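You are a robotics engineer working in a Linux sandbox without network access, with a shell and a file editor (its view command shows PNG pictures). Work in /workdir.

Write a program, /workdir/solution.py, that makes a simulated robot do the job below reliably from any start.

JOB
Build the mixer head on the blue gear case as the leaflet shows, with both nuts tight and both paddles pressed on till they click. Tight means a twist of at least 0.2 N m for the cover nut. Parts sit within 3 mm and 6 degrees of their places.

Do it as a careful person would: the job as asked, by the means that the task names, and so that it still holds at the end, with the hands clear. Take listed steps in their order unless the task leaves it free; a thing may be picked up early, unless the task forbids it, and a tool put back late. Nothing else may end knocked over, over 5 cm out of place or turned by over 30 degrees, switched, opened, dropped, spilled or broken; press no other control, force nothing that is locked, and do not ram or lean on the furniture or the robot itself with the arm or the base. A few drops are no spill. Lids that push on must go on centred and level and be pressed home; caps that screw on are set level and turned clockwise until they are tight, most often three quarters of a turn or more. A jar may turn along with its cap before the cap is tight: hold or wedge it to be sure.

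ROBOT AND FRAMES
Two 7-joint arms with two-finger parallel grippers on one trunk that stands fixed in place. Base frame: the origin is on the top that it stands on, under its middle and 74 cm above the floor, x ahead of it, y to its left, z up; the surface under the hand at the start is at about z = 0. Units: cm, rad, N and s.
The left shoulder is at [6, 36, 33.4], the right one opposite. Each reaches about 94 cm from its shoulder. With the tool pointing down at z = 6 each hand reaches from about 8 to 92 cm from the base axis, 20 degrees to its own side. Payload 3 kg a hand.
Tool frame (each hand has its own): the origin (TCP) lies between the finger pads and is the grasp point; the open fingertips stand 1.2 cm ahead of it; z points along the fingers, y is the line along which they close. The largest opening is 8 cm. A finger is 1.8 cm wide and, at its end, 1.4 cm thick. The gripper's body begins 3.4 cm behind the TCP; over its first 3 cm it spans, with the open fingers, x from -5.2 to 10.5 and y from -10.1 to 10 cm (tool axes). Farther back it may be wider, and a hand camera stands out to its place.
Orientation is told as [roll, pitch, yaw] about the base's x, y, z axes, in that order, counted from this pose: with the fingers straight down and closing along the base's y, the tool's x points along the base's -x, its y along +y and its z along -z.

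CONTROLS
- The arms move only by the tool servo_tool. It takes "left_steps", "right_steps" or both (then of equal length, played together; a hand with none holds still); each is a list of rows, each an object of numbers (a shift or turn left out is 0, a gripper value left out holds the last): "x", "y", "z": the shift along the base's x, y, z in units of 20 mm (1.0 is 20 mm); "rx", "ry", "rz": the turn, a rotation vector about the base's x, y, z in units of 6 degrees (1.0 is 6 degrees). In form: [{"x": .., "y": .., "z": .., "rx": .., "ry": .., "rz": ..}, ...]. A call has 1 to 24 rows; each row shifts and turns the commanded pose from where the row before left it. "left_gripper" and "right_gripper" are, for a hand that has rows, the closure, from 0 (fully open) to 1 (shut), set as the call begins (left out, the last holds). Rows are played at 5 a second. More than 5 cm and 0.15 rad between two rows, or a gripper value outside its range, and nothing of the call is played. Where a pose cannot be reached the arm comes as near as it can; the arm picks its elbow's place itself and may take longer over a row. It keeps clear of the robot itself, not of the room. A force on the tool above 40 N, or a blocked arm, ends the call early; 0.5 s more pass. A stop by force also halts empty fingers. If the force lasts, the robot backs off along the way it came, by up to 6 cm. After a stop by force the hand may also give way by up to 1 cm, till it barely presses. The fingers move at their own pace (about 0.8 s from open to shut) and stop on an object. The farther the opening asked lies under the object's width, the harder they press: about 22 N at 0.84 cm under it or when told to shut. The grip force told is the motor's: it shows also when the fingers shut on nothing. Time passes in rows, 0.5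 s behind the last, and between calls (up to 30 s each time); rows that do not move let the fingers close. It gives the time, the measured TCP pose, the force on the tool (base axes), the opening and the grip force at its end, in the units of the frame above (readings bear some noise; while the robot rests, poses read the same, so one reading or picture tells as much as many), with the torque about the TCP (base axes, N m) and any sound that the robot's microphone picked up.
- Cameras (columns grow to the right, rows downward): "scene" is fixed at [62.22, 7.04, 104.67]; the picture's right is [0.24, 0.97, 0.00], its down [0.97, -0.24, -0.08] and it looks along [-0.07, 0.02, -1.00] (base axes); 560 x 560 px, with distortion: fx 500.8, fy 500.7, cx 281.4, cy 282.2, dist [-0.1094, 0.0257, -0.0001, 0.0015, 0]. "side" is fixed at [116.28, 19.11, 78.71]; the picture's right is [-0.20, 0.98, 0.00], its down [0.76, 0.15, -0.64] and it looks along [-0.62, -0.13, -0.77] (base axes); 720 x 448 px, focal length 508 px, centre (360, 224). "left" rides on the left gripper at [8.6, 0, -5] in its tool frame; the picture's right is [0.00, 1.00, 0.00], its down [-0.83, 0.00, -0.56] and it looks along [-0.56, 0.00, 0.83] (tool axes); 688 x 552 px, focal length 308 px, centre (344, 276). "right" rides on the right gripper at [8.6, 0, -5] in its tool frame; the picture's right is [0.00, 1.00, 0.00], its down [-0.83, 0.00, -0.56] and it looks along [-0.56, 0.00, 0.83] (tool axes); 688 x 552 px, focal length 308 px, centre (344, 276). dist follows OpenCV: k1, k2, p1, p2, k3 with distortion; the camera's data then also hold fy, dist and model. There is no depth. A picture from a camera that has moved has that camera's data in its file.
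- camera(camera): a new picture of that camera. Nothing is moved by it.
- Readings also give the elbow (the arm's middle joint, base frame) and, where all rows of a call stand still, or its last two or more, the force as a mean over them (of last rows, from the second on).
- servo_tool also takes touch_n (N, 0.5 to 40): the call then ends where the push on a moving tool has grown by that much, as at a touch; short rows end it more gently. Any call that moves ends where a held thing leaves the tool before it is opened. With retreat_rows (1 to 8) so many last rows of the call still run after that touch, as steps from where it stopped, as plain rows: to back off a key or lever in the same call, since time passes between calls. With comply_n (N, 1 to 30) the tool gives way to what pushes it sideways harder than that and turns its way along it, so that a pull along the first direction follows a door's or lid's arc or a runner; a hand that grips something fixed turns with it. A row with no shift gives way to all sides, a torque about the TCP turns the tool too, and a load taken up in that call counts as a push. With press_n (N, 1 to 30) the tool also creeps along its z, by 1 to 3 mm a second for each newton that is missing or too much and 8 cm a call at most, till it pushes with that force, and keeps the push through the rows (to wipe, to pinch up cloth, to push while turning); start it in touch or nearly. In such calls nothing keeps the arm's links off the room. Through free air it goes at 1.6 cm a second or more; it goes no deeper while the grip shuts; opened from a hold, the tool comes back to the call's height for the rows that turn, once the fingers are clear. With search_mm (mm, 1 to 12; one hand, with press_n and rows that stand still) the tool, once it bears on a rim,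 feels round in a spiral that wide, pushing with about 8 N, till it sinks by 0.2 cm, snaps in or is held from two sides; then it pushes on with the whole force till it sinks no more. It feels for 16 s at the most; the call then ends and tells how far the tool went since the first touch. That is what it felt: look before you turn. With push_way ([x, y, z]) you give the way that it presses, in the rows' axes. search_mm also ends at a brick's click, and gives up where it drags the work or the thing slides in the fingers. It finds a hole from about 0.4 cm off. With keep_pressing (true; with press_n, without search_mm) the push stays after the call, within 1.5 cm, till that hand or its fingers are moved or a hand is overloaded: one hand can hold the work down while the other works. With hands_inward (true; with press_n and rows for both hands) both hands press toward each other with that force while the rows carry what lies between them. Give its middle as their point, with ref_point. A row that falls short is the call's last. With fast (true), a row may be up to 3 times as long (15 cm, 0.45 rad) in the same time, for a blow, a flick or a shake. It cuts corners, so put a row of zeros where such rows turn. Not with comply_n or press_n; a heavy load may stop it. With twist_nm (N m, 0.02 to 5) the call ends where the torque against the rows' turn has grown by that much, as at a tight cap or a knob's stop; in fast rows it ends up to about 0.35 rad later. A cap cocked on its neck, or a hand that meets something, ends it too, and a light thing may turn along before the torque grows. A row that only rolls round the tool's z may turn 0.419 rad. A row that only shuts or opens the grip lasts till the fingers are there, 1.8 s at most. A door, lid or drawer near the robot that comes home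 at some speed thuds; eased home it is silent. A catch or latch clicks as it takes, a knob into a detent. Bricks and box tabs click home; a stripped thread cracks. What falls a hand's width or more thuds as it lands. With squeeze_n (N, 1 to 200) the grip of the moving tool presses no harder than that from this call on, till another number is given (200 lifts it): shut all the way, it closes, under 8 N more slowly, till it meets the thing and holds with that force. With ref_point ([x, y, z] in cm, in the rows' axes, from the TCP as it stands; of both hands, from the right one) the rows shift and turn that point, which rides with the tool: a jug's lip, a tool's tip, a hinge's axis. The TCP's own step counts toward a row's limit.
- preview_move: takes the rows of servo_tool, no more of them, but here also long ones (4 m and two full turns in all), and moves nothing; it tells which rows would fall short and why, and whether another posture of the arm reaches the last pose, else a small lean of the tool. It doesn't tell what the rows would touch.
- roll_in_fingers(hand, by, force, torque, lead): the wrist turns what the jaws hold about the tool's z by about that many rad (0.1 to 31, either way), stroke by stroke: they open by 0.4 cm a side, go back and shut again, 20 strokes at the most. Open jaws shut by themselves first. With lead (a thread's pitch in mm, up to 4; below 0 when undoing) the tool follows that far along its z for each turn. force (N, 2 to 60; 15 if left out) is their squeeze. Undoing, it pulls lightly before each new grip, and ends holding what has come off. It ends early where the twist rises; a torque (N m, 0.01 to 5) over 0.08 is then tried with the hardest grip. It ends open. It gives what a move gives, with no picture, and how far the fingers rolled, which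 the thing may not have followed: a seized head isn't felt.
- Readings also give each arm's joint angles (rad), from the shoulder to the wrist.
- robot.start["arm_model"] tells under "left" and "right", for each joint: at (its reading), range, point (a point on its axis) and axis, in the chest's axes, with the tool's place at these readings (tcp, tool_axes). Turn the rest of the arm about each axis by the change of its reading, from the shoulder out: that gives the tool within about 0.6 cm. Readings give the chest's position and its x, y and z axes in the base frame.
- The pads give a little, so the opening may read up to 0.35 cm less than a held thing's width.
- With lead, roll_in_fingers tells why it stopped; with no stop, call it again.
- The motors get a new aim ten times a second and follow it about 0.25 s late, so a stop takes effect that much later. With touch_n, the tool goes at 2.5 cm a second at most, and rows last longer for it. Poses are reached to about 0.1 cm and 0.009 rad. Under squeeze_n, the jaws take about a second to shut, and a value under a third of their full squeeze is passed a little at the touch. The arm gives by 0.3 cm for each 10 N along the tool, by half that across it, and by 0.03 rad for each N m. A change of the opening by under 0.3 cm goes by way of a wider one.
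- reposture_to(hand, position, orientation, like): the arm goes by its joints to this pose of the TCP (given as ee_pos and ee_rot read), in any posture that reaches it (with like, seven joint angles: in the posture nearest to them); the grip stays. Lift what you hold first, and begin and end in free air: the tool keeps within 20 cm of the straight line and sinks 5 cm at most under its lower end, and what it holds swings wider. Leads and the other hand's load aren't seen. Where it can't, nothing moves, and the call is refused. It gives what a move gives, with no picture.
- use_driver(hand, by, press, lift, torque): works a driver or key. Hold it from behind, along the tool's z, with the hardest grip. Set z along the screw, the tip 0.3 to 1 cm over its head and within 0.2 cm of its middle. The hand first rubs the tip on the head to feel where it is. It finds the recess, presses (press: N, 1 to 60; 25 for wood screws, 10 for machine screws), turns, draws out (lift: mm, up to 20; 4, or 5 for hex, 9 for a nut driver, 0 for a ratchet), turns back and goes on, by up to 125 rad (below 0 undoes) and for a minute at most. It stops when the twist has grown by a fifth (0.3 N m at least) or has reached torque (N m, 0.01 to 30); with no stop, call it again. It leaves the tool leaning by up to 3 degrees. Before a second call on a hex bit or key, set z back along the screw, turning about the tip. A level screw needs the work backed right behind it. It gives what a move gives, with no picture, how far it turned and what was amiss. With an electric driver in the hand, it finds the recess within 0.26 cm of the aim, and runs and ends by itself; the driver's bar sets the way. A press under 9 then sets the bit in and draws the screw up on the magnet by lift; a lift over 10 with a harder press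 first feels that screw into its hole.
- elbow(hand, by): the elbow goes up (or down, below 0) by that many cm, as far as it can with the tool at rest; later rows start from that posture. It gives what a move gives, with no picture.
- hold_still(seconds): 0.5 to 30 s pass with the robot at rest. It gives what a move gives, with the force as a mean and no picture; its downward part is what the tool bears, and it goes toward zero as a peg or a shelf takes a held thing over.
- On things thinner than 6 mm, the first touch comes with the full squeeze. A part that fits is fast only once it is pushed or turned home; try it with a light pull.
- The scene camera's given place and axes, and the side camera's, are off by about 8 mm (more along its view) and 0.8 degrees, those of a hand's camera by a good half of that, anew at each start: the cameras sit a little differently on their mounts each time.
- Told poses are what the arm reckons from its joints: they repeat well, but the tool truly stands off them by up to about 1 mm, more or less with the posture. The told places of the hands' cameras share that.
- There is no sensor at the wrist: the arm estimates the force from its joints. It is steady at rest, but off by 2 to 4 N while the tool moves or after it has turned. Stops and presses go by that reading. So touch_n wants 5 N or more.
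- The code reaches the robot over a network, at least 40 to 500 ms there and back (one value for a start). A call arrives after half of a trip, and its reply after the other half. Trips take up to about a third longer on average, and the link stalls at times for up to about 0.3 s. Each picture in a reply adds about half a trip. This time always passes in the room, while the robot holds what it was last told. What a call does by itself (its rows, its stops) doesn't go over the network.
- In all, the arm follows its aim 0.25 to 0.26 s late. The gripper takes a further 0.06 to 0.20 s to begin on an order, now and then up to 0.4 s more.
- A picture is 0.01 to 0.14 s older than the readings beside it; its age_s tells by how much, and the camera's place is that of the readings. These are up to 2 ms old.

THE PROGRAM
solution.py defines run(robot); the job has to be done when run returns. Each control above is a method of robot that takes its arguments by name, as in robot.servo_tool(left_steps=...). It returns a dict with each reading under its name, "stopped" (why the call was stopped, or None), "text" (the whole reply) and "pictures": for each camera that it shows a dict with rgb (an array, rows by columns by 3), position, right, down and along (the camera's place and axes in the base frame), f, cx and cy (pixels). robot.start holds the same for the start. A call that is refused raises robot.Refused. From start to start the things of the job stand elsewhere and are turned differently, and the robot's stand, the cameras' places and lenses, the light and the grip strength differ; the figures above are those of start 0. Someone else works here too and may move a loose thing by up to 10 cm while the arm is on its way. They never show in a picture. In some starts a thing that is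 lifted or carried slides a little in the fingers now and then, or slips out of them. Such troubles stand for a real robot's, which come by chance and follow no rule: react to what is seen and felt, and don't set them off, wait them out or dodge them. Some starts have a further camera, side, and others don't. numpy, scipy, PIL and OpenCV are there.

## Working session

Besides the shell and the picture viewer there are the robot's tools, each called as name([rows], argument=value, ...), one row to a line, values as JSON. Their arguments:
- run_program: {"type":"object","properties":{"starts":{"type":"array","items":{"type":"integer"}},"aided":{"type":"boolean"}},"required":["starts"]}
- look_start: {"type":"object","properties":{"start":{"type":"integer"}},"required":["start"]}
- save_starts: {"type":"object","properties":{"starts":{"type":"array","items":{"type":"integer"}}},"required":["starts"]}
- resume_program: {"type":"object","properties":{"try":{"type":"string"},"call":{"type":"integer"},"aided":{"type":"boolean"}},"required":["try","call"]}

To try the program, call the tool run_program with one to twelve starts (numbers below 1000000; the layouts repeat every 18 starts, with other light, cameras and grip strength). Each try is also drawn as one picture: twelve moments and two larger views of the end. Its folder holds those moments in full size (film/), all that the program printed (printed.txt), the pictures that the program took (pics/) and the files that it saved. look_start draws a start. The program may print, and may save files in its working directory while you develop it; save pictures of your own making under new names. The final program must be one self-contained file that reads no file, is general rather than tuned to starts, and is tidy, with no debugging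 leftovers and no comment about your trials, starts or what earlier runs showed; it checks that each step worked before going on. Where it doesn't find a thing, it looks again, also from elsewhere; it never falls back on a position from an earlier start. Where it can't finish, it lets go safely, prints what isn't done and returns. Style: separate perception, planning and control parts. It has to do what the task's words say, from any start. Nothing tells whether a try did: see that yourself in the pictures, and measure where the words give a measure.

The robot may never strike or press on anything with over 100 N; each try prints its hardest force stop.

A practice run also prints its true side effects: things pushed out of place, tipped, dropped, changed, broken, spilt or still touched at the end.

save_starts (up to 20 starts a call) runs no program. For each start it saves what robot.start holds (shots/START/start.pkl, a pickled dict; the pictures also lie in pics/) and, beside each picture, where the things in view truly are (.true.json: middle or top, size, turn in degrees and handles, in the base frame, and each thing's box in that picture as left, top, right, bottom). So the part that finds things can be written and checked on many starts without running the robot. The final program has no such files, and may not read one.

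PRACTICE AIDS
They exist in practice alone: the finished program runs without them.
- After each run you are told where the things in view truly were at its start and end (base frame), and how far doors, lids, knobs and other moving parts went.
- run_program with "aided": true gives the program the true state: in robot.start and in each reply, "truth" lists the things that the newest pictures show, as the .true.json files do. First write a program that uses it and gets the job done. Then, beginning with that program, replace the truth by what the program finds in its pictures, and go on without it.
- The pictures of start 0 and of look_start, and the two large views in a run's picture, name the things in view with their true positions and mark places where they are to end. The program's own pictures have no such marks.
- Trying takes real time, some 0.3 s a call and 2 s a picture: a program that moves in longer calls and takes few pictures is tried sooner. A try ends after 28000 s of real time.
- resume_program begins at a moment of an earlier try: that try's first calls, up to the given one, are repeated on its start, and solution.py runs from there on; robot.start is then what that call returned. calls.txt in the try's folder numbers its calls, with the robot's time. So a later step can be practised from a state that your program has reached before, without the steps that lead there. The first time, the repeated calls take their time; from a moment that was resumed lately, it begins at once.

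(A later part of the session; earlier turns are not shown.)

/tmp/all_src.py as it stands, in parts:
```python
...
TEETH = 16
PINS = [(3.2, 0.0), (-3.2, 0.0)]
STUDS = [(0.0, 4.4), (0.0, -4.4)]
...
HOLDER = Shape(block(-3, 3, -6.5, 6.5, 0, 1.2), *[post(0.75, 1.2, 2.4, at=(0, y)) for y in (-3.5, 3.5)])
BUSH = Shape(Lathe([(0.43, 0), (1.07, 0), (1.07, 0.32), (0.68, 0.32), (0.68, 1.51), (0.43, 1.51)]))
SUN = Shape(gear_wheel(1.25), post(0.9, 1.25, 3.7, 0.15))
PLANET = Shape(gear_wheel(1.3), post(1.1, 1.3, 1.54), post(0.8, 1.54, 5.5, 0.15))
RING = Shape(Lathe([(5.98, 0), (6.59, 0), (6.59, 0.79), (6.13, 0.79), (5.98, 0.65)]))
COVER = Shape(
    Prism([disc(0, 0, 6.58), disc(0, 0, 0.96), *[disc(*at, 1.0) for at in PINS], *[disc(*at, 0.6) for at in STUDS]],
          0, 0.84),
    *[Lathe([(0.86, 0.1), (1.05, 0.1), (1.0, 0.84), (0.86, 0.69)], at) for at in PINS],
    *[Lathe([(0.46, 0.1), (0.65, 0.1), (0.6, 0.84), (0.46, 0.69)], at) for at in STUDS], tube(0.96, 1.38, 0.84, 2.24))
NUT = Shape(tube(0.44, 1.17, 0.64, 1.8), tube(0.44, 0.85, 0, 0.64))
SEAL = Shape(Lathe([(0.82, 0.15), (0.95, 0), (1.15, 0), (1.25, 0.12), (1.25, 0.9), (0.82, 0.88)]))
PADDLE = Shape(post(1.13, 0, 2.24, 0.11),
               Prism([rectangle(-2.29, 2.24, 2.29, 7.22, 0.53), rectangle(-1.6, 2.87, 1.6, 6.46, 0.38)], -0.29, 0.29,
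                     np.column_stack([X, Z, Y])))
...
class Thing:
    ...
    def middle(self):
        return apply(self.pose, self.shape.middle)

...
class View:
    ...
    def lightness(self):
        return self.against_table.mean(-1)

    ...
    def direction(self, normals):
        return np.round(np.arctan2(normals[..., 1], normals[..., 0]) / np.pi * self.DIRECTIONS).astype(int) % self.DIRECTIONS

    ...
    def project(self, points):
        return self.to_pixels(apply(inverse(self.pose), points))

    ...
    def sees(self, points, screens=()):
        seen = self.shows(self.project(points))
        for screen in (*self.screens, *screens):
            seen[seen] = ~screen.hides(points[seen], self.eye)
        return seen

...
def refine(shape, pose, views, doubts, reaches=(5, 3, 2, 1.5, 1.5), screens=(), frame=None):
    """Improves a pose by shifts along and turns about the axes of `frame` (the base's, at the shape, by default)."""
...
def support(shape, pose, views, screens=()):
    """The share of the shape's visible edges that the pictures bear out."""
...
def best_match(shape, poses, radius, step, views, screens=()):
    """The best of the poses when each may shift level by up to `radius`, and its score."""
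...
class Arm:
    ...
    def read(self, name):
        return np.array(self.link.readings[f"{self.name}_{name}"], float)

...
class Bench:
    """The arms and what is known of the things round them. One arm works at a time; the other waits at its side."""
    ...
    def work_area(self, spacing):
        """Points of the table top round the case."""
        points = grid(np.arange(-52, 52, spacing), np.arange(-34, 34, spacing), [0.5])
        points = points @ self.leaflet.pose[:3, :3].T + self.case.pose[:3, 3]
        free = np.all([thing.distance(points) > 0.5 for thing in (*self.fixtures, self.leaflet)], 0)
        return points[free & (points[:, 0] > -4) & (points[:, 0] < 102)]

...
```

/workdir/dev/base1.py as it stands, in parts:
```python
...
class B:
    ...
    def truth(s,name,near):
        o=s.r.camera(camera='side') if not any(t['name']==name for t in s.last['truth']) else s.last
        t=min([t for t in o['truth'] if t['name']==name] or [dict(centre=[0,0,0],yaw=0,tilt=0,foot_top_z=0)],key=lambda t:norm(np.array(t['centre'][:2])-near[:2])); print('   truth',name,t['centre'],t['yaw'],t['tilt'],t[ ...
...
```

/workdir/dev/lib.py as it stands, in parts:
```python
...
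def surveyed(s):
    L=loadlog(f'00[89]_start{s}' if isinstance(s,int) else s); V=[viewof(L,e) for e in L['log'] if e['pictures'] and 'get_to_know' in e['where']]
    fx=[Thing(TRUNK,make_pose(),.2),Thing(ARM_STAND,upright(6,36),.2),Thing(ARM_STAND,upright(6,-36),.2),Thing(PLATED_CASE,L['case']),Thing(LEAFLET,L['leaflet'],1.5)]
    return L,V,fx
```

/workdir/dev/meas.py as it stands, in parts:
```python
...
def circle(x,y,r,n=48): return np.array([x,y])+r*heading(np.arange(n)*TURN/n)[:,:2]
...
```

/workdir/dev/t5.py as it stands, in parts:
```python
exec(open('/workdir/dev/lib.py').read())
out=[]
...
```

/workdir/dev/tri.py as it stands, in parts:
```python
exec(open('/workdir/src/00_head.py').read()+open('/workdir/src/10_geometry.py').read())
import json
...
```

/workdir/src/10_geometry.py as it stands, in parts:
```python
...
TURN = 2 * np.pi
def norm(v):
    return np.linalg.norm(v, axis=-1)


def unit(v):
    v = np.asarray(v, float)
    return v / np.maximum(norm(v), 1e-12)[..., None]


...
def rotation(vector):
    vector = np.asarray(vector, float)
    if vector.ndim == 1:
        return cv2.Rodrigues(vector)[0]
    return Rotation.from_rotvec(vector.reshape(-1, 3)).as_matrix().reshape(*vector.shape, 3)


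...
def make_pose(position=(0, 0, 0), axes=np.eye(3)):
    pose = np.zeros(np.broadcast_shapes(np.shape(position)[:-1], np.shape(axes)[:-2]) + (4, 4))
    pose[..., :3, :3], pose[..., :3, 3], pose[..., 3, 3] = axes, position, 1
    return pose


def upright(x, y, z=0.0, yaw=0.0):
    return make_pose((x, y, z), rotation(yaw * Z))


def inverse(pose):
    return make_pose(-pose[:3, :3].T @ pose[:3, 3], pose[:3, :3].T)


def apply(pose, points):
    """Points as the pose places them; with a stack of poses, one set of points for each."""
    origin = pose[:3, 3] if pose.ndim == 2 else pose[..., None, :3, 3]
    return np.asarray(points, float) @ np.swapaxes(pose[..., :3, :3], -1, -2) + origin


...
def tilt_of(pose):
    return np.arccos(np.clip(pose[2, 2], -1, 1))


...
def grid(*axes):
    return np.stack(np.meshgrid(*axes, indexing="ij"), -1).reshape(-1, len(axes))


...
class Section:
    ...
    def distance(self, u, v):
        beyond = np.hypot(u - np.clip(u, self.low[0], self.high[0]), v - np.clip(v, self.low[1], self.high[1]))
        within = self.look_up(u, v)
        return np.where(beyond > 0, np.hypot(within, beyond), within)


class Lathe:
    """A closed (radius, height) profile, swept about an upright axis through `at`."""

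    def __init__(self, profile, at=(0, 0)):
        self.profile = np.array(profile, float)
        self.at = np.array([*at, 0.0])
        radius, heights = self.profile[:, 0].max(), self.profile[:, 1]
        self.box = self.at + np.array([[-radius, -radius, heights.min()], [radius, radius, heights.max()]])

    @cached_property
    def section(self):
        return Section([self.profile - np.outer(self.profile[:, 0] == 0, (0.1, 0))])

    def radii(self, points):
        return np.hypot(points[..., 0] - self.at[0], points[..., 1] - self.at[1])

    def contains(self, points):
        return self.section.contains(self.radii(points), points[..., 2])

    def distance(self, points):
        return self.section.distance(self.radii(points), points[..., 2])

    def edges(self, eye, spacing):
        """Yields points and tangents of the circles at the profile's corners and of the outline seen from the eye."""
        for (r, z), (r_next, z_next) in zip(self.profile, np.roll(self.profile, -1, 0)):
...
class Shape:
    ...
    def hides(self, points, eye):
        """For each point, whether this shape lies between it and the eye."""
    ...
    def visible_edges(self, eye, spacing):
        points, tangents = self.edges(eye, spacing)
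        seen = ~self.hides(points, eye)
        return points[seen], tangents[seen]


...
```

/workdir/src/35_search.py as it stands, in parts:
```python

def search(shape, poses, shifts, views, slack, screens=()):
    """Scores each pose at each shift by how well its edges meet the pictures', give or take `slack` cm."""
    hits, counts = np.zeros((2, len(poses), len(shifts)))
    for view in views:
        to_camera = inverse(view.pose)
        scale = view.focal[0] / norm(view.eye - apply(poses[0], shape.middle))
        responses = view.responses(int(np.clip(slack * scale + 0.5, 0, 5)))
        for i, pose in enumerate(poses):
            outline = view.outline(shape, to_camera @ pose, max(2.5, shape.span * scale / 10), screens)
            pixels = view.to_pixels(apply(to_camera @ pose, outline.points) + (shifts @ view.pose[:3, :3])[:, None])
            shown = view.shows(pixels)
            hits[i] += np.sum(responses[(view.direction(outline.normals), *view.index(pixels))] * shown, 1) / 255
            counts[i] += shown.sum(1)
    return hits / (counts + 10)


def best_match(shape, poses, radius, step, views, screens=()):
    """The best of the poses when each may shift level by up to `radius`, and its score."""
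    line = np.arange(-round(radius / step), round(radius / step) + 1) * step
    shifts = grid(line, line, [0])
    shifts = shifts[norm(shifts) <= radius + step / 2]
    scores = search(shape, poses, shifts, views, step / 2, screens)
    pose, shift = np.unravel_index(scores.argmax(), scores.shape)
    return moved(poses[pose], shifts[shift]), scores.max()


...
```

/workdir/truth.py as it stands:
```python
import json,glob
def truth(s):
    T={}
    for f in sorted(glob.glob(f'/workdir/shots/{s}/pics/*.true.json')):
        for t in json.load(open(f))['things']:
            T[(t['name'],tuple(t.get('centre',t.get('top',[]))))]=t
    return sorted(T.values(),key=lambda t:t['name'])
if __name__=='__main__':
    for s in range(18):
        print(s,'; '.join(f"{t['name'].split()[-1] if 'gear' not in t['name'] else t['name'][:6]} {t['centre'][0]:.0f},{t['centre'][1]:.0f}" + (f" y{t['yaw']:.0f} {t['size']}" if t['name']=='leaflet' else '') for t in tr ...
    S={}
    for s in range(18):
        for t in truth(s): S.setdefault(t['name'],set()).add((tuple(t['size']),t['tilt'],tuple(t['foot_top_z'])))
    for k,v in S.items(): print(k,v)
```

View /workdir/v/a.png

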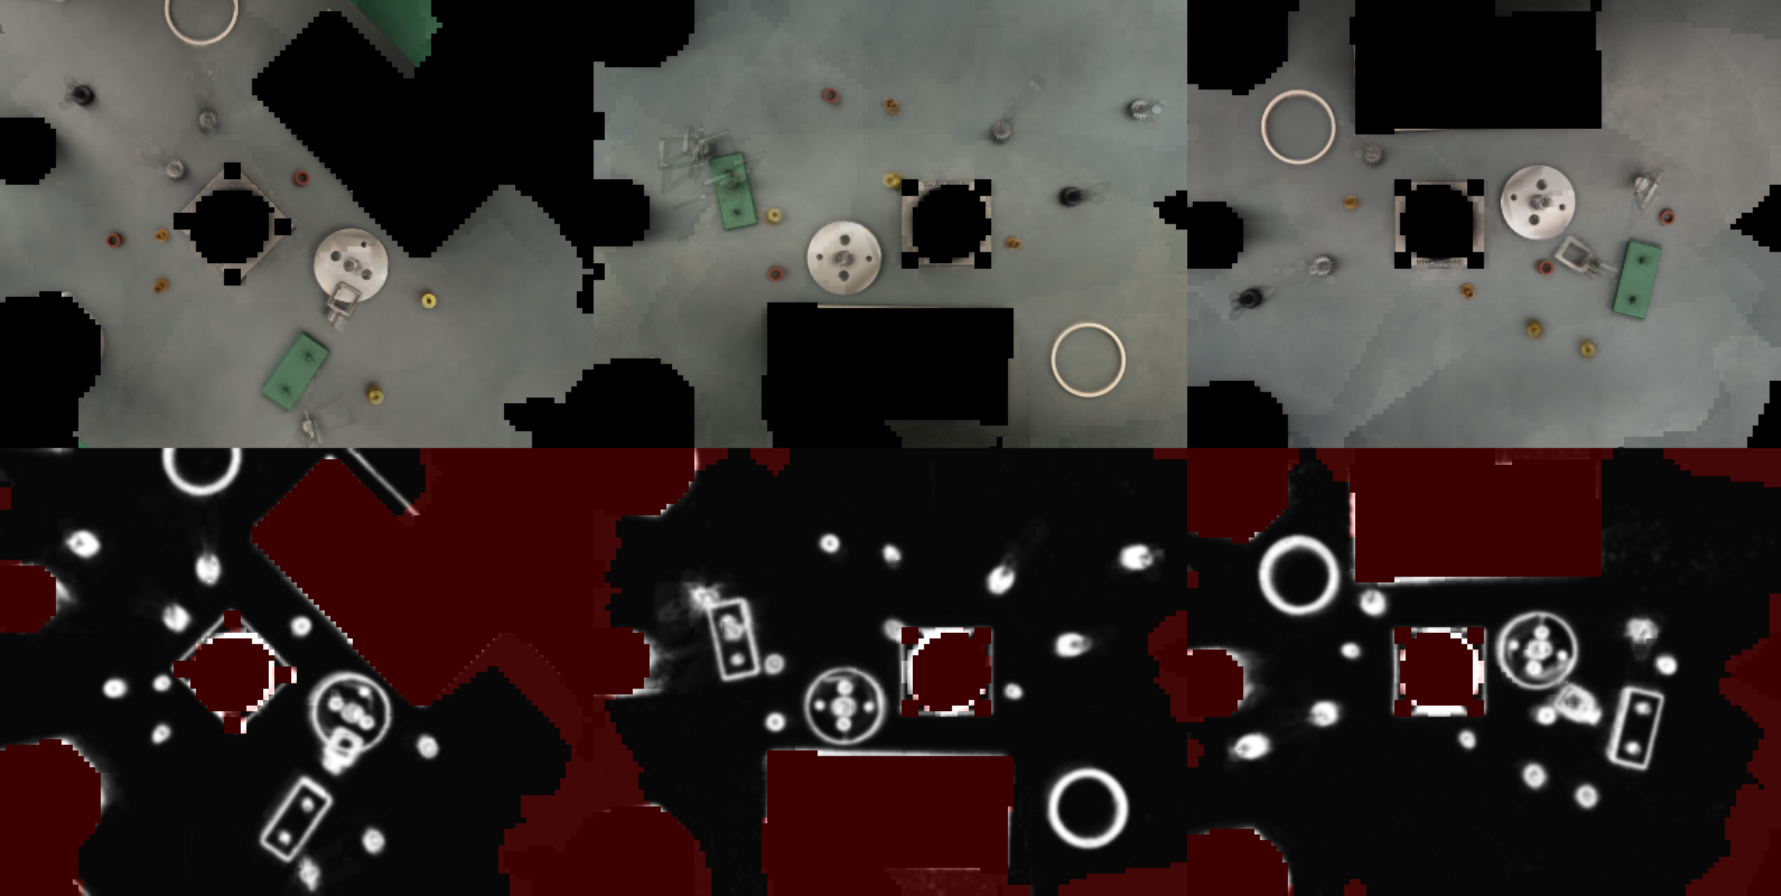

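```bash
cd /workdir && cat > src/25_kinds.py <<'E'


@dataclass(frozen=True)
class Grip:
    """A way to hold a part. The fingers close level, `width` apart, about a point `offset` from the part's axis."""
    width: float
    tip: float                      # height of the fingertips over the part's foot
    spins: tuple = ()               # turns of the closing line from the part's y axis; any, if none is listed
    offset: float = 0.0
    for_fitting: bool = True


@dataclass(frozen=True, eq=False)
class Kind:
    """A sort of part: how it looks, how it is held and where on the case it belongs."""
    name: str
    shape: Shape
    hues: tuple = (0.05, -0.03)     # how much red and blue outweigh green, against the table's grey
    period: float = 0.0             # the turn after which it looks the same again; 0 if it is round
    tumbles: tuple = ()             # tilts at which it can come to rest, other than upright
    grips: tuple = ()
    seats: tuple = ()


@dataclass(eq=False)
class Part(Thing):
    kind: Kind = None
    fitted: bool = False


def seats(places, height, yaw=0.0):
    return tuple(upright(*place, height, yaw) for place in places)


TOOTH = TURN / TEETH
MIDDLE = [(0.0, 0.0)]
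ACROSS, ALONG = (0, np.pi), (TURN / 4, -TURN / 4)

BUSHES = Kind("bronze bush", BUSH, (0.5, -0.85), 0, (1.89, np.pi), (Grip(1.36, 0.45),), seats(PINS, 3.0))
SUN_GEAR = Kind("sun gear", SUN, (0.03, 0.02), TOOTH, (1.93, TURN / 4), (Grip(1.8, 1.5),), seats(MIDDLE, 3.3))
PLANETS = Kind("planet gear", PLANET, (0.05, 0), TOOTH, (1.8,), (Grip(1.6, 2.2), Grip(1.6, 3.6)),
               seats(PINS, 3.3, TOOTH / 2))
SEALING_RING = Kind("sealing ring", RING, (0.12, -0.08), 0, (), (Grip(0.6, 0.25, offset=6.285),), seats(MIDDLE, 4.2))
GEAR_COVER = Kind("gear cover", COVER, (0.05, 0), np.pi, (), (Grip(2.8, 1.0),), seats(MIDDLE, 5.0))
NUTS = Kind("cover nut", NUT, (0.27, -0.85), 0, (TURN / 4, np.pi), (Grip(2.3, 0.7),), seats(STUDS, 5.84))
SEALS = Kind("shaft seal", SEAL, (0.6, -0.2), 0, (TURN / 4,), (Grip(2.45, 0.15),), seats(PINS, 5.84))
PADDLES = Kind("mixing paddle", PADDLE, (0.05, 0), np.pi, (1.73,),
               (Grip(0.58, 5.7, ACROSS), Grip(4.58, 4.3, ALONG, for_fitting=False)), seats(PINS, 7.2, TOOTH / 2))
PADDLE_HOLDER = Kind("paddle holder", HOLDER, (-0.4, -0.3), np.pi)
STEPS = (BUSHES, SUN_GEAR, PLANETS, SEALING_RING, GEAR_COVER, NUTS, SEALS, PADDLES)


def resting(shape, point, tilt, yaw):
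    """The pose of the shape with its middle over the point and its lowest edge level with it."""
    axes = rotation(yaw * Z) @ rotation(tilt * X)
    return make_pose(point - axes @ shape.middle * (1, 1, 0) - (shape.skin @ axes[2]).min() * Z, axes)
E
cat > src/40_finder.py <<'E'


def colour_of(shape, pose, views, screens=()):
    """The hues and the lightness that the pictures show on the shape."""
    points, samples = apply(pose, shape.flesh), []
    for view in views:
        index = view.index(view.project(points[view.sees(points, screens)]))
        samples.append(np.column_stack([view.hues[index], view.lightness[index]]))
    return np.median(np.vstack(samples), 0) if sum(map(len, samples)) else np.zeros(3)


def likeness(kind, pose, views, screens=()):
    """From 0 to 1, how well edges and colour bear out a part of that kind at that pose."""
    hues, expected = colour_of(kind.shape, pose, views, screens)[:2], np.array(kind.hues)
    strength = np.clip(hues @ expected / (expected @ expected), 0.45, 1.5)
    strangeness = max(0, norm(hues - strength * expected) - 0.08) / (0.1 + 0.1 * (norm(expected) < 0.2))
    return support(kind.shape, pose, views, screens) / (1 + strangeness ** 2)


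def best_views(views, point, screens, count=3):
    """Close views of the point from different sides."""
    around = point + grid((-1.5, 1.5), (-1.5, 1.5), (1, 3))
    merits = np.array([view.sees(around, screens).mean() ** 3 / norm(view.eye - point) for view in views])
    sights, chosen = unit([view.eye - point for view in views]), []
    while len(chosen) < count and merits.max() > 0.002:
        chosen.append(views[merits.argmax()])
        merits *= np.minimum(1, norm(sights - sights[merits.argmax()]) / 0.6) ** 0.5
    return chosen


def levels_near(point, things):
    """The heights of the surfaces round a point, on which something could lie."""
    probes = point * (1, 1, 0) + grid((-1.2, 0, 1.2), (-1.2, 0, 1.2), np.arange(0.05, 9, 0.1))
    solid = np.any([thing.distance(probes) < 0 for thing in things], 0)
    tops, counts = np.unique(np.max(((probes[:, 2] + 0.05) * solid).reshape(9, -1), 1), return_counts=True)
    return tops[counts >= min(3, counts.max())]


class Finder:
    """Finds parts within an area, in pictures of the hand cameras."""
    CELL = 0.25
    SURE, LIKELY = 0.58, 0.42

    def __init__(self, views, area, known):
        self.views, self.known = views, list(known)
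        self.corner = area.min(0) * (1, 1, 0) - (8, 8, 0)
        self.size = np.ceil(np.ptp(area, axis=0)[:2] + 16).astype(int)
        cells = self.cells(self.CELL, 0)
        self.inside = cKDTree(area[:, :2]).query(cells[..., :2], distance_upper_bound=3)[0] < 3
        self.map = np.max([self.edge_map(height + 0.4) for height in np.unique(area[:, 2])], 0)

    def cells(self, width, height):
        xs, ys = (np.arange(width / 2, length, width) for length in self.size)
        return self.corner + grid(xs, ys, [height]).reshape(len(xs), len(ys), 3)

    def edge_map(self, height):
        """For each cell of the level plane at that height, how far the pictures agree that there are edges."""
        fine, coarse = self.cells(self.CELL, height), self.cells(1, height).reshape(-1, 3)
        sums, weights = np.zeros((2, *fine.shape[:2]))
        for view in self.views:
            distances = norm(coarse - view.eye)
            weight = (view.sees(coarse, self.known) * (distances < 48) / distances ** 2).reshape(self.size)
            if weight.any():
                weight = cv2.resize(weight, fine.shape[1::-1], interpolation=cv2.INTER_NEAREST)
                edges = cv2.dilate(view.busy, np.ones((3, 3)))[view.index(view.project(fine))]
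                sums += weight * np.log(cv2.GaussianBlur(edges, (0, 0), 1.2) + 0.03)
                weights += weight
        return (np.exp(sums / (weights + 1e-12)) * (weights > 0)).astype(np.float32)

    def drawing(self, shape, pose, corner, size, width):
        """The shape's edges from above, as an image like the map."""
        image = np.zeros(size, np.float32)
        points = apply(pose, shape.visible_edges(apply(inverse(pose), pose[:3, 3] + (1, 1, 500)), self.CELL)[0])
        for cell in ((points - corner) / self.CELL).astype(int):
            cv2.circle(image, cell[1::-1].tolist(), round(width / 2 / self.CELL), 1, -1)
        return image

    def peaks(self, image, least):
        """The points at which the image is highest, and their cells, best first."""
        tops = (image >= cv2.dilate(image, np.ones((7, 7)))) & (image > least) & self.inside
        cells = np.argwhere(tops)[np.argsort(-image[tops])]
        return [(self.corner + np.append((cell + 0.5) * self.CELL, 0), tuple(cell)) for cell in cells]

    def fit(self, kind, poses, radius, views):
        """The likeness of the best fit near these poses, and the part there."""
        pose, score = best_match(kind.shape, poses, radius, 0.25, views, self.known)
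        if score < 0.5:
            return 0.0, None
        loose = 0.3 if tilt_of(pose) > 0.1 else 0.02
        doubts = [0.3, 0.3, 0.05 + loose, loose / 4, loose / 4, 0.15 if kind.period or loose > 0.1 else 0]
        pose = refine(kind.shape, pose, views, doubts, (4, 3, 2, 1.5), self.known)
        return likeness(kind, pose, views, self.known), Part(kind.shape, pose, kind=kind)

    def find_large(self, kind):
        yaws, side = np.arange(0, kind.period + 0.01, 0.12), int(2 * kind.shape.span / self.CELL) // 2 * 2 + 9
        patterns = [self.drawing(kind.shape, upright(0, 0, 0, yaw), -side * self.CELL / 2, (side, side), 0.5) for yaw in yaws]
        matches = np.array([cv2.filter2D(self.map, -1, (p - p.mean() / 2) / p.sum()) for p in patterns])
        fits = [(0.0, None)]
        for point, cell in self.peaks(matches.max(0), 0.2)[:6]:
            yaw, views = yaws[matches[(..., *cell)].argmax()], best_views(self.views, point, self.known)
            poses = [upright(*point[:2], level, yaw + turn) for turn in ((-0.1, 0, 0.1) if kind.period else (0,))
                     for level in levels_near(point, self.known)]
            fits.append(self.fit(kind, poses, 0.75, views))
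        return max(fits, key=lambda fit: fit[0])

    def fit_small(self, kinds, point, tumbled):
        levels = levels_near(point, self.known)
        views, fits = best_views(self.views, point + levels.max() * Z, self.known), [(0.0, None)]
        for kind in dict.fromkeys(kinds):
            for tilt in kind.tumbles if tumbled else (0,):
                lying = 0 < tilt < np.pi
                yaws = np.arange(0, TURN if lying else kind.period - 0.01 if kind.period else 0.01,
                                 0.2 if lying or kind.period > 1 else 0.1)
                poses = [resting(kind.shape, point + level * Z, tilt, yaw) for yaw in yaws for level in levels]
                fits.append(self.fit(kind, poses, 1 + kind.shape.span * (0.4 if lying else 0.2), views))
        return max(fits, key=lambda fit: fit[0])

    def clashes(self, part):
        flesh = apply(part.pose, part.shape.flesh)
        return any(np.mean(thing.distance(flesh) < 0.1) > 0.25 for thing in self.known)

    def spots(self):
        """Places with edges, those first that no known thing accounts for."""
        explained = np.max([self.drawing(thing.shape, thing.pose, self.corner, self.map.shape, 1.5) for thing in self.known], 0)
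        unexplained = cv2.GaussianBlur(self.map * (1 - 0.6 * explained), (0, 0), 0.75 / self.CELL)
        return [point for point, _ in self.peaks(unexplained, 0.22)[:60]]

    def find(self, kinds):
        """As many parts of these kinds as there are to be seen. A kind is listed once for each part that is sought."""
        wanted, found, doubtful = list(kinds), [], []

        def offer(score, part, least):
            if part is not None and part.kind in wanted and not self.clashes(part):
                if score < least:
                    doubtful.append((score, part))
                    return
                wanted.remove(part.kind)
                found.append(part)
                self.known.append(part)

        for kind in [kind for kind in wanted if kind.shape.span > 6]:
            offer(*self.find_large(kind), self.LIKELY)
        spots = self.spots()
        for batch, tumbled in itertools.product((spots[:len(kinds) + 3], spots[len(kinds) + 3:]), (False, True)):
            for point in batch:
                small = [kind for kind in wanted if kind.shape.span < 6]
                taken = any(thing.shape.span < 6 and norm((thing.middle - point)[:2]) < 1.7 for thing in self.known)
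                if small and not taken:
                    offer(*self.fit_small(small, point, tumbled), self.SURE)
        for score, part in sorted(doubtful, key=lambda fit: -fit[0]):
            offer(score, part, self.LIKELY)
        return found
E
python3 - <<'E'
p='/workdir/src/10_geometry.py'; s=open(p).read()
s=s.replace('''    def contains(self, points):
        return np.any([solid''','''    @cached_property
    def flesh(self):
        """Points spread through the shape's inside."""
        points = np.random.default_rng(0).uniform(*self.box, (3000, 3))
        return points[self.contains(points)][:150]

    def contains(self, points):
        return np.any([solid''')
open(p,'w').write(s)
E
cat > dev/t6.py <<'E'
exec(open('/workdir/dev/lib.py').read())
VERB='-v' in sys.argv
_fit=Finder.fit; FITS=[]
def fit(self,kind,poses,radius,views):
    sc,p=_fit(self,kind,poses,radius,views)
    if p: FITS.append((sc,p,colour_of(p.shape,p.pose,views,self.known),support(p.shape,p.pose,views,self.known)))
    return sc,p
Finder.fit=fit
for s in sys.argv[1:]:
    if s[0]=='-': continue
    n=int(s.split('start')[-1]); L,V,fx=surveyed(int(s) if s.isdigit() else s); t=time.time(); FITS.clear()
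    b=Bench.__new__(Bench); b.fixtures=fx[:3]; b.case,b.leaflet=fx[3:]
    F=Finder([v for v in V if v.tool is not None],b.work_area(4),fx); P=F.find([PADDLE_HOLDER]+[k for k in STEPS for _ in k.seats])
    T=truth(n%18); o=[]
    def err(p): return min([norm(np.array(t['centre'])-p.middle) for t in T if t['name']==p.kind.name] or [0])
    for p in P:
        sc,_,col,su=[f for f in FITS if f[1] is p][0]
        o.append(f"{p.kind.name[:7]} {sc:.2f}"+(f"/{su:.2f} {col}" if VERB else '')+(f" ERR {err(p):.1f} {p.middle}" if err(p)>.35 else '')+(f" tilt {tilt_of(p.pose):.2f}" if tilt_of(p.pose)>.1 else ''))
    wrong=sorted([(round(sc,2),p.kind.name[:7],str(p.middle.round())) for sc,p,_,_ in FITS if err(p)>1.5],reverse=True)[:3]
    print(s,len(P),'%.0fs'%(time.time()-t),'; '.join(sorted(o)),'\n    wrong',[(float(a),b,c) for a,b,c in wrong],flush=True)
    pickle.dump([(p.kind.name,p.pose) for p in P],open(f'/tmp/found{n}.pkl','wb'))
E
python3 dev/t6.py -v 3 4 8
```

```text
3 14 195s bronze  0.72/0.72 [ 0.41 -0.67 -0.56]; bronze  0.73/0.73 [ 0.4  -0.67 -0.24]; cover n 0.66/0.66 [ 0.21 -0.73 -0.41]; cover n 0.74/0.74 [ 0.24 -0.79 -0.55]; gear co 0.64/0.64 [ 0.03 -0.01  0.51]; mixing  0.52/0.52 [ 0.05 -0.06 -0.03] tilt 1.69; mixing  0.64/0.64 [ 0.03 -0.05 -0.34]; paddle  0.60/0.60 [-0.32 -0.18 -0.17]; planet  0.48/0.48 [ 0.04  0.   -0.19]; planet  0.61/0.61 [-0.01  0.01 -0.27]; sealing 0.75/0.75 [ 0.08 -0.05  0.35]; shaft s 0.79/0.79 [ 0.59 -0.19 -0.76]; shaft s 0.79/0.79 [ 0.63 -0.22 -0.71]; sun gea 0.54/0.54 [ 0.03  0.04 -1.29] 
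    wrong [(0.47, 'sun gea', '[27. -4.  2.]'), (0.44, 'mixing ', '[ 58. -26.   2.]'), (0.4, 'planet ', '[ 77. -14.  10.]')]
4 14 78s bronze  0.56/0.56 [ 0.4  -0.65 -0.78] ERR 0.4 [48.87 18.81  0.73]; bronze  0.61/0.61 [ 0.39 -0.62 -0.54]; cover n 0.51/0.51 [ 0.28 -0.83 -0.65]; cover n 0.69/0.69 [ 0.16 -0.66  0.2 ]; gear co 0.65/0.65 [0.07 0.   0.44]; mixing  0.61/0.61 [-0.01 -0.08 -0.56]; mixing  0.68/0.68 [ 0.03 -0.05 -0.62]; paddle  0.55/0.55 [-0.26 -0.18 -0.32]; planet  0.51/0.51 [ 0.03  0.   -0.35]; planet  0.53/0.53 [ 0.01  0.01 -0.23]; sealing 0.66/0.66 [ 0.07 -0.03  0.4 ]; shaft s 0.76/0.76 [ 0.56 -0.16 -0.51]; shaft s 0.85/0.85 [ 0.57 -0.16 -0.43]; sun gea 0.48/0.48 [ 0.02  0.04 -1.36] 
    wrong [(0.42, 'sun gea', '[93. 18.  2.]'), (0.42, 'sun gea', '[69. 14.  2.]'), (0.35, 'sealing', '[41. -8.  0.]')]
8 14 98s bronze  0.75/0.75 [ 0.43 -0.68 -0.61]; bronze  0.77/0.77 [ 0.38 -0.61 -0.27]; cover n 0.74/0.74 [ 0.26 -0.81 -0.75]; cover n 0.83/0.83 [ 0.25 -0.74 -0.3 ]; gear co 0.74/0.74 [ 0.09 -0.02  0.41]; mixing  0.58/0.58 [ 0.07 -0.06 -0.37] tilt 1.76; mixing  0.63/0.63 [ 0.02 -0.03 -0.36]; paddle  0.69/0.69 [-0.31 -0.19 -0.16]; planet  0.58/0.58 [ 0.07 -0.01 -0.25]; planet  0.60/0.60 [ 0.04  0.   -0.19]; sealing 0.64/0.64 [ 0.09 -0.05  0.36]; shaft s 0.63/0.63 [ 0.63 -0.21 -0.87]; shaft s 0.79/0.79 [ 0.59 -0.18 -0.63]; sun gea 0.58/0.58 [ 0.04  0.04 -1.33] 
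    wrong [(0.49, 'sun gea', '[29. 15.  2.]'), (0.42, 'sun gea', '[20. -5.  2.]'), (0.39, 'sealing', '[59.  6.  0.]')]
```

```bash
cd /workdir && OMP_NUM_THREADS=1 python3 -m cProfile -s cumtime dev/t6.py 8 | grep -v "^$" | cut -c1-150 | head -36
```

```text
8 14 108s bronze  0.75; bronze  0.77; cover n 0.74; cover n 0.83; gear co 0.74; mixing  0.58 tilt 1.76; mixing  0.63; paddle  0.69; planet  0.58; plan
    wrong [(0.49, 'sun gea', '[29. 15.  2.]'), (0.42, 'sun gea', '[20. -5.  2.]'), (0.39, 'sealing', '[59.  6.  0.]')]
         38912942 function calls (38877225 primitive calls) in 108.211 seconds
   Ordered by: cumulative time
   ncalls  tottime  percall  cumtime  percall filename:lineno(function)
    517/1    0.007    0.000  108.220  108.220 {built-in method builtins.exec}
        1    0.001    0.001  108.220  108.220 t6.py:1(<module>)
        1    0.002    0.002  106.550  106.550 all_src.py:882(find)
       76    0.016    0.000  104.452    1.374 all_src.py:860(fit_small)
      249    0.001    0.000  103.945    0.417 t6.py:4(fit)
      249    0.002    0.000  103.091    0.414 all_src.py:838(fit)
      249    0.007    0.000   99.379    0.399 all_src.py:668(best_match)
      249   12.409    0.050   99.328    0.399 all_src.py:652(search)
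    18077    0.515    0.000   49.123    0.003 all_src.py:571(outline)
    20844    1.574    0.000   25.903    0.001 all_src.py:565(sees)
    76334    7.812    0.000   23.716    0.000 all_src.py:241(hides)
    18140    0.235    0.000   23.245    0.001 all_src.py:257(visible_edges)
   352065    2.825    0.000   22.852    0.000 all_src.py:382(hides)
    37763    7.400    0.000   22.661    0.001 all_src.py:562(shows)
  2520839   19.125    0.000   19.125    0.000 {method 'reduce' of 'numpy.ufunc' objects}
    78690   13.623    0.000   13.623    0.000 all_src.py:538(to_pixels)
    18152    0.336    0.000   12.116    0.001 all_src.py:237(edges)
    37851    0.066    0.000   10.204    0.000 fromnumeric.py:2589(all)
    38064    0.097    0.000   10.140    0.000 fromnumeric.py:89(_wrapreduction_any_all)
  1142497    0.543    0.000   10.137    0.000 fromnumeric.py:51(_wrapfunc)
    55099    0.867    0.000    9.755    0.000 all_src.py:550(index)
   261915    0.282    0.000    9.394    0.000 fromnumeric.py:2241(clip)
   261915    8.729    0.000    8.729    0.000 _methods.py:98(_clip)
   200213    0.095    0.000    8.675    0.000 {method 'clip' of 'numpy.ndarray' objects}
   914920    0.692    0.000    6.871    0.000 all_src.py:26(norm)
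   150786    1.524    0.000    6.329    0.000 all_src.py:152(edges)
   914920    2.749    0.000    6.086    0.000 _linalg.py:2623(norm)
   522132    1.684    0.000    5.564    0.000 all_src.py:30(unit)
    75231    1.272    0.000    3.770    0.000 all_src.py:191(edges)
    60854    0.157    0.000    3.034    0.000 all_src.py:121(contains)
    66407    2.240    0.000    3.002    0.000 all_src.py:116(look_up)
```

```bash
cd /workdir && python3 - <<'E'
p='src/35_search.py'; s=open(p).read()
a=s.index('def search'); b=s.index('def best_match')
s=s[:a]+'''def search(shape, poses, shifts, views, slack, screens=()):
    """Scores each pose at each shift by how well its edges meet the pictures', give or take `slack` cm."""
    hits, counts = np.zeros((len(poses), len(shifts))), np.zeros((len(poses), 1))
    middle = apply(poses[0], shape.middle)
    for view in views:
        to_camera = inverse(view.pose)
        scale = view.focal[0] / norm(view.eye - middle)
        responses = view.responses(int(np.clip(slack * scale + 0.5, 0, 5)))
        offsets = (shifts @ view.pose[:3, :3]).T[..., None].astype(np.float32)
        samples = np.vstack([apply(pose, shape.flesh[:30]) for pose in poses])
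        in_the_way = [screen for screen in screens if screen.hides(samples, view.eye).any()]
        for i, pose in enumerate(poses):
            outline = view.outline(shape, to_camera @ pose, max(2.5, shape.span * scale / 10), in_the_way)
            x, y, depth = apply(to_camera @ pose, outline.points).T[:, None].astype(np.float32) + offsets
            column, row = (np.clip(side / depth * float(focal) + float(centre + 0.5), 0, int(size) - 1).astype(np.int32)
                           for side, focal, centre, size in zip((x, y), view.focal, view.centre, view.size))
            hits[i] += responses[view.direction(outline.normals), row, column].sum(1) / 255
            counts[i] += len(outline.points)
    return hits / (counts + 10)


'''+s[b:]
open(p,'w').write(s)
p='src/10_geometry.py'; s=open(p).read()
s=s.replace("return np.linalg.norm(v, axis=-1)",'return np.sqrt(np.einsum("...i,...i", v, v))')
open(p,'w').write(s)
p='src/25_kinds.py'; s=open(p).read()
s=s.replace('''    period: float''','''    lightness: tuple = (-3, 3)      # its range, as a logarithm against the table's
    period: float''')
a=s.index('BUSHES ='); b=s.index('STEPS')
s=s[:a]+'''BUSHES = Kind("bronze bush", BUSH, (0.42, -0.68), tumbles=(1.89, np.pi), grips=(Grip(1.36, 0.45),), seats=seats(PINS, 3.0))
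SUN_GEAR = Kind("sun gear", SUN, (0.03, 0.04), (-3, -0.7), TOOTH, tumbles=(1.93, TURN / 4), grips=(Grip(1.8, 1.5),),
                seats=seats(MIDDLE, 3.3))
PLANETS = Kind("planet gear", PLANET, (0.04, 0), (-0.8, 3), TOOTH, tumbles=(1.8,), grips=(Grip(1.6, 2.2), Grip(1.6, 3.6)),
               seats=seats(PINS, 3.3, TOOTH / 2))
SEALING_RING = Kind("sealing ring", RING, (0.08, -0.05), grips=(Grip(0.6, 0.25, offset=6.285),), seats=seats(MIDDLE, 4.2))
GEAR_COVER = Kind("gear cover", COVER, (0.06, 0), period=np.pi, grips=(Grip(2.8, 1.0),), seats=seats(MIDDLE, 5.0))
NUTS = Kind("cover nut", NUT, (0.24, -0.77), tumbles=(TURN / 4, np.pi), grips=(Grip(2.3, 0.7),), seats=seats(STUDS, 5.84))
SEALS = Kind("shaft seal", SEAL, (0.6, -0.19), tumbles=(TURN / 4,), grips=(Grip(2.45, 0.15),), seats=seats(PINS, 5.84))
PADDLES = Kind("mixing paddle", PADDLE, (0.03, -0.05), period=np.pi, tumbles=(1.73,),
               grips=(Grip(0.58, 5.7, ACROSS), Grip(4.58, 4.3, ALONG, for_fitting=False)), seats=seats(PINS, 7.2, TOOTH / 2))
PADDLE_HOLDER = Kind("paddle holder", HOLDER, (-0.3, -0.18), period=np.pi)
'''+s[b:]
s=s.replace("hues: tuple = (0.05, -0.03)     #","hues: tuple                     #")
open(p,'w').write(s)
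p='src/40_finder.py'; s=open(p).read()
a=s.index('def colour_of'); b=s.index('def best_views')
s=s[:a]+'''def colours_at(points, views, screens=()):
    """The hues and the lightness that the pictures show at the points."""
    samples = [np.zeros((1, 3))]
    for view in views:
        index = view.index(view.project(points[view.sees(points, screens)]))
        samples.append(np.column_stack([view.hues[index], view.lightness[index]]))
    return np.vstack(samples)


def colour_match(kind, colours):
    """From 0 to 1, how well each colour suits the kind, be it paled by glare or deepened by shade."""
    hues, lightness, expected = colours[..., :2], colours[..., 2], np.array(kind.hues)
    strength = np.clip(hues @ expected / (expected @ expected), 0.45, 1.6)
    off_hue = np.maximum(0, norm(hues - strength[..., None] * expected) - 0.08) / 0.15
    return 1 / (1 + off_hue ** 2 + (lightness - np.clip(lightness, *kind.lightness)) ** 2)


def likeness(kind, pose, views, screens=()):
    """From 0 to 1, how well edges and colour bear out a part of that kind at that pose."""
    colour = np.median(colours_at(apply(pose, kind.shape.flesh), views, screens), 0)
    return support(kind.shape, pose, views, screens) * colour_match(kind, colour)


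'''+s[b:]
s=s.replace('SURE, LIKELY = 0.58, 0.42','SURE, LIKELY = 0.48, 0.38')
s=s.replace('''        for kind in dict.fromkeys(kinds):
''','''        colours = colours_at(point + grid(*[np.linspace(-1.2, 1.2, 7)] * 2, levels + 0.6), views, self.known)
        for kind in [kind for kind in dict.fromkeys(kinds) if np.mean(colour_match(kind, colours) > 0.8) > 0.06]:
''')
s=s.replace("distance_upper_bound=3)[0] < 3\n","distance_upper_bound=3)[0] < 3\n        self.inside &= np.all([thing.distance(cells + 2 * Z) > 0 for thing in known if thing.berth], 0)\n")
open(p,'w').write(s)
E
export OMP_NUM_THREADS=1; (python3 dev/t6.py 0 1 2 3 4 > /tmp/a.txt & python3 dev/t6.py 5 6 7 8 9 >/tmp/b.txt; wait; cat /tmp/a.txt /tmp/b.txt)
```

```text
Traceback (most recent call last):
  File "/workdir/dev/t6.py", line 13, in <module>
    F=Finder([v for v in V if v.tool is not None],b.work_area(4),fx); P=F.find([PADDLE_HOLDER]+[k for k in STEPS for _ in k.seats])
                                                                        ~~~~~~^^^^^^^^^^^^^^^^^^^^^^^^^^^^^^^^^^^^^^^^^^^^^^^^^^^^^
  File "/tmp/all_src.py", line 911, in find
    offer(*self.find_large(kind), self.LIKELY)
           ~~~~~~~~~~~~~~~^^^^^^
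  File "/tmp/all_src.py", line 871, in find_large
    fits.append(self.fit(kind, poses, 0.75, views))
                ~~~~~~~~^^^^^^^^^^^^^^^^^^^^^^^^^^
  File "/workdir/dev/t6.py", line 6, in fit
    if p: FITS.append((sc,p,colour_of(p.shape,p.pose,views,self.known),support(p.shape,p.pose,views,self.known)))
                            ^^^^^^^^^
NameError: name 'colour_of' is not defined. Did you mean: 'colours_at'?
Traceback (most recent call last):
  File "/workdir/dev/t6.py", line 13, in <module>
    F=Finder([v for v in V if v.tool is not None],b.work_area(4),fx); P=F.find([PADDLE_HOLDER]+[k for k in STEPS for _ in k.seats])
                                                                        ~~~~~~^^^^^^^^^^^^^^^^^^^^^^^^^^^^^^^^^^^^^^^^^^^^^^^^^^^^^
  File "/tmp/all_src.py", line 911, in find
    offer(*self.find_large(kind), self.LIKELY)
           ~~~~~~~~~~~~~~~^^^^^^
  File "/tmp/all_src.py", line 871, in find_large
    fits.append(self.fit(kind, poses, 0.75, views))
                ~~~~~~~~^^^^^^^^^^^^^^^^^^^^^^^^^^
  File "/workdir/dev/t6.py", line 6, in fit
    if p: FITS.append((sc,p,colour_of(p.shape,p.pose,views,self.known),support(p.shape,p.pose,views,self.known)))
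                            ^^^^^^^^^
NameError: name 'colour_of' is not defined. Did you mean: 'colours_at'?
```

```bash
cd /workdir && sed -i 's/colour_of(p.shape,p.pose,views,self.known)/np.median(colours_at(apply(p.pose,p.shape.flesh),views,self.known),0)/' dev/t6.py; export OMP_NUM_THREADS=1; (python3 dev/t6.py 0 1 2 3 4 > /tmp/a.txt & python3 dev/t6.py 5 6 7 8 9 >/tmp/b.txt; wait; cat /tmp/a.txt /tmp/b.txt)
```

```text
0 14 5s bronze  0.63; bronze  0.69; cover n 0.70; cover n 0.77; gear co 0.76; mixing  0.60; mixing  0.69; paddle  0.58; planet  0.54; planet  0.57; sealing 0.72; shaft s 0.69; shaft s 0.87; sun gea 0.59 
    wrong [(0.36, 'sun gea', '[77. 26.  2.]'), (0.35, 'sun gea', '[81. 17.  2.]'), (0.32, 'sealing', '[39. -3.  0.]')]
1 14 6s bronze  0.68; bronze  0.80; cover n 0.57; cover n 0.70; gear co 0.79; mixing  0.66; mixing  0.67; paddle  0.69; planet  0.55; planet  0.55; sealing 0.70; shaft s 0.63; shaft s 0.74; sun gea 0.56 
    wrong [(0.39, 'sun gea', '[78. -5.  2.]'), (0.35, 'sun gea', '[77.  2.  2.]'), (0.29, 'sealing', '[26. -8.  0.]')]
2 13 5s bronze  0.71; bronze  0.76; cover n 0.60; cover n 0.72; gear co 0.63; mixing  0.60; mixing  0.71; paddle  0.67; planet  0.54; planet  0.56; shaft s 0.74; shaft s 0.84; sun gea 0.58 
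    wrong [(0.75, 'sealing', '[41.  2.  3.]'), (0.4, 'sun gea', '[ 8. -7.  2.]'), (0.27, 'sun gea', '[21. -4.  2.]')]
3 14 30s bronze  0.72; bronze  0.73; cover n 0.66; cover n 0.74; gear co 0.64; mixing  0.52 tilt 1.69; mixing  0.64; paddle  0.60; planet  0.48; planet  0.61; sealing 0.75; shaft s 0.79; shaft s 0.79; sun gea 0.54 
    wrong [(0.4, 'planet ', '[ 77. -14.  10.]'), (0.36, 'mixing ', '[  8. -29.   4.]'), (0.35, 'planet ', '[11. 10.  3.]')]
4 14 5s bronze  0.56 ERR 0.4 [48.87 18.81  0.73]; bronze  0.61; cover n 0.51; cover n 0.69; gear co 0.65; mixing  0.61; mixing  0.68; paddle  0.55; planet  0.51; planet  0.53; sealing 0.66; shaft s 0.76; shaft s 0.85; sun gea 0.48 
    wrong [(0.38, 'sun gea', '[69. 14.  2.]'), (0.37, 'sealing', '[59. -2.  3.]'), (0.36, 'sealing', '[41. -8.  0.]')]
5 14 5s bronze  0.74; bronze  0.77; cover n 0.65; cover n 0.68; gear co 0.64; mixing  0.66; mixing  0.69; paddle  0.63; planet  0.58; planet  0.62; sealing 0.62; shaft s 0.73; shaft s 0.80; sun gea 0.59 
    wrong [(0.4, 'sun gea', '[ 8. -5.  2.]'), (0.35, 'sun gea', '[ 25. -10.   2.]'), (0.31, 'cover n', '[ 41. -12.   1.]')]
6 14 5s bronze  0.66; bronze  0.67; cover n 0.54; cover n 0.74; gear co 0.67; mixing  0.57; mixing  0.65; paddle  0.64; planet  0.50; planet  0.53; sealing 0.71; shaft s 0.57; shaft s 0.63; sun gea 0.64 
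    wrong [(0.4, 'sun gea', '[73.  6.  2.]'), (0.33, 'sun gea', '[82. 18.  2.]'), (0.21, 'cover n', '[62. 12.  1.]')]
7 14 23s bronze  0.70; bronze  0.78; cover n 0.50; cover n 0.71; gear co 0.64; mixing  0.60; mixing  0.64; paddle  0.59; planet  0.44; planet  0.44; sealing 0.65; shaft s 0.75; shaft s 0.83; sun gea 0.55 
    wrong [(0.4, 'planet ', '[ 49. -14.   3.]'), (0.3, 'sun gea', '[ 44. -25.   2.]'), (0.28, 'sun gea', '[32. -5.  2.]')]
8 14 6s bronze  0.75; bronze  0.77; cover n 0.74; cover n 0.83; gear co 0.74; mixing  0.58 tilt 1.76; mixing  0.63; paddle  0.69; planet  0.58; planet  0.60; sealing 0.64; shaft s 0.63; shaft s 0.79; sun gea 0.58 
    wrong [(0.39, 'sealing', '[59.  6.  0.]'), (0.36, 'mixing ', '[  8. -28.   6.]'), (0.35, 'planet ', '[  7. -11.   3.]')]
9 14 6s bronze  0.71; bronze  0.73; cover n 0.60; cover n 0.66; gear co 0.67; mixing  0.64; mixing  0.66; paddle  0.63; planet  0.55; planet  0.56; sealing 0.67; shaft s 0.72; shaft s 0.80; sun gea 0.60 
    wrong [(0.65, 'sealing', '[51.  2.  3.]'), (0.37, 'sun gea', '[36. -1.  2.]'), (0.28, 'sun gea', '[ 36. -13.   2.]')]
```

```bash
cd /workdir && sed -i 's/        return likeness(kind, pose, views, self.known), Part(kind.shape, pose, kind=kind)/        part = Part(kind.shape, pose, kind=kind)\n        return (0.0, None) if self.clashes(part) else (likeness(kind, pose, views, self.known), part)/' src/40_finder.py && cat dev/e6.py | head -40; grep -n "twist\|turn\|stroke" runs/007_start0/printed.txt | cut -c1-210 | head -30
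```

```text
def run(robot):
    b=B(robot)
    g=C@upright(0,4.4,5.84)
    try:
        b.rel([0,0,-.1]); n=0
        for i in range(12):
            a=4.8
            o=b.rel([0,0,-.125*a/TURN],w=[0,0,-a],turn=.3,tag='turn'); b.truth('cover nut',g[:3,3]); m=o['left_moment'][2]; print(o['left_joint angles'])
            if i>5: b.rel(tag='still')
            o=b.rel(grip=2.8,hold=1,tag='open')
            if m-o['left_moment'][2]>.15: n+=1
            if n==2: break
            o=b.rel(w=[0,0,a],turn=.41); b.rel(grip=0,tag='grip'); print(o['left_joint angles'])
        b.rel(w=[0,0,3],turn=.41); b.rel(w=[0,0,-.2],turn=.05,tag='free'); b.rel(grip=0,tag='grip')
        for k in range(5): b.rel(w=[0,0,-.03],turn=.01,tag='more')
        b.truth('cover nut',g[:3,3])
        b.rel(grip=2.8,hold=1,tag='open');b.rel(w=[0,0,-.1],turn=.02,tag='free');b.rel(grip=0,tag='grip')
        b.rel(w=[0,0,-.4],turn=.02,twist_nm=.28,tag='twist');b.rel(grip=2.8,hold=1,tag='open')
        o=b.call('roll_in_fingers','roll',hand='left',by=1.,force=20,torque=.3,lead=1.25); b.truth('cover nut',g[:3,3]); print(o['text'][-400:])
        o=b.call('roll_in_fingers','roll',hand='left',by=1.,force=60,torque=.8,lead=1.25); b.truth('cover nut',g[:3,3]); print(o['text'][-400:])
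        b.rel([0,0,5]); b.view('after')
    finally: pickle.dump(b.D,open('data.pkl','wb')); print(' '*2500)
1:232 turn [58.91, 2.44, 8.4] [-0.003, -0.01, 2.475] F [-12.7, 3.8, -3.9] 0.38 w 2.24 21.8
7:242 turn [58.93, 2.43, 8.2] [-0.004, -0.007, 2.475] F [-12.1, 5.0, -3.4] 0.34 w 2.24 22.7
13:251 turn [58.9, 2.42, 8.02] [-0.006, -0.006, 2.473] F [-9.1, 4.5, -4.9] 0.4 w 2.24 21.8
19:261 turn [58.94, 2.4, 7.88] [-0.005, -0.004, 2.47] F [-10.2, 3.9, -4.6] 0.39 w 2.24 21.8
25:270 turn [58.98, 2.39, 7.74] [-0.002, -0.002, 2.472] F [-8.4, 2.4, -4.7] 0.4 w 2.26 22.2
31:280 turn [58.91, 2.42, 7.57] [-0.005, -0.008, 2.477] F [-10.3, 6.1, -3.4] 0.42 w 2.24 21.3
37:290 turn [58.97, 2.4, 7.44] [-0.005, -0.002, 2.473] F [-7.7, 5.2, -3.5] 0.4 w 2.26 21.9
44:300 turn [58.93, 2.44, 7.28] [-0.005, -0.007, 2.473] F [-10.6, 5.7, -3.0] 0.4 w 2.26 22.2
51:311 turn [59.13, 2.25, 7.12] [0.002, 0.003, 2.471] F [-2.0, -0.7, -7.4] 0.53 w 2.3 22.3
58:321 turn [59.19, 2.22, 6.99] [0.0, 0.0, 2.473] F [-1.6, -2.4, -5.7] 0.46 w 2.28 21.8
65:328 turn [58.78, 2.42, 6.95] [0.0, 0.002, 0.057] F [-0.3, -0.6, -2.6] 0.19 w 2.28 22.2 stops so far: 1, the hardest at 40 N stopped in row 5 (left hand): the force on the tool passed its limit at 40 N (the r
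73:338 turn [58.77, 2.28, 7.04] [0.0, 0.009, -2.585] F [0.0, -1.7, -1.4] 0.55 w 2.3 22.1 stops so far: 1, the hardest at 40 N
93:359 twist [58.84, 2.25, 7.04] [0.0, -0.002, 0.749] F [1.8, -1.9, 1.6] -0.12 w 2.28 22.0 stops so far: 2, the hardest at 40 N stopped in row 3 (left hand): the torque grew by the amount asked; the commanded p
95:371 roll [58.87, 2.28, 7.04] [0.0, -0.002, 0.747] F [2.1, -1.1, 2.0] -0.08 w 3.59 0.1 stops so far: 2, the hardest at 40 N fingers rolled: 0.017 strokes: 2 stopped: the twist at the wrist rose to the torque 
106:strokes: 2
107:stopped: the twist at the wrist rose to the torque asked for
108:379 roll [58.83, 2.65, 7.0] [0.005, -0.002, -0.255] F [1.1, 0.9, -2.7] 0.16 w 3.54 0.0 stops so far: 2, the hardest at 40 N fingers rolled: 0.995 strokes: 1
121:strokes: 1
```

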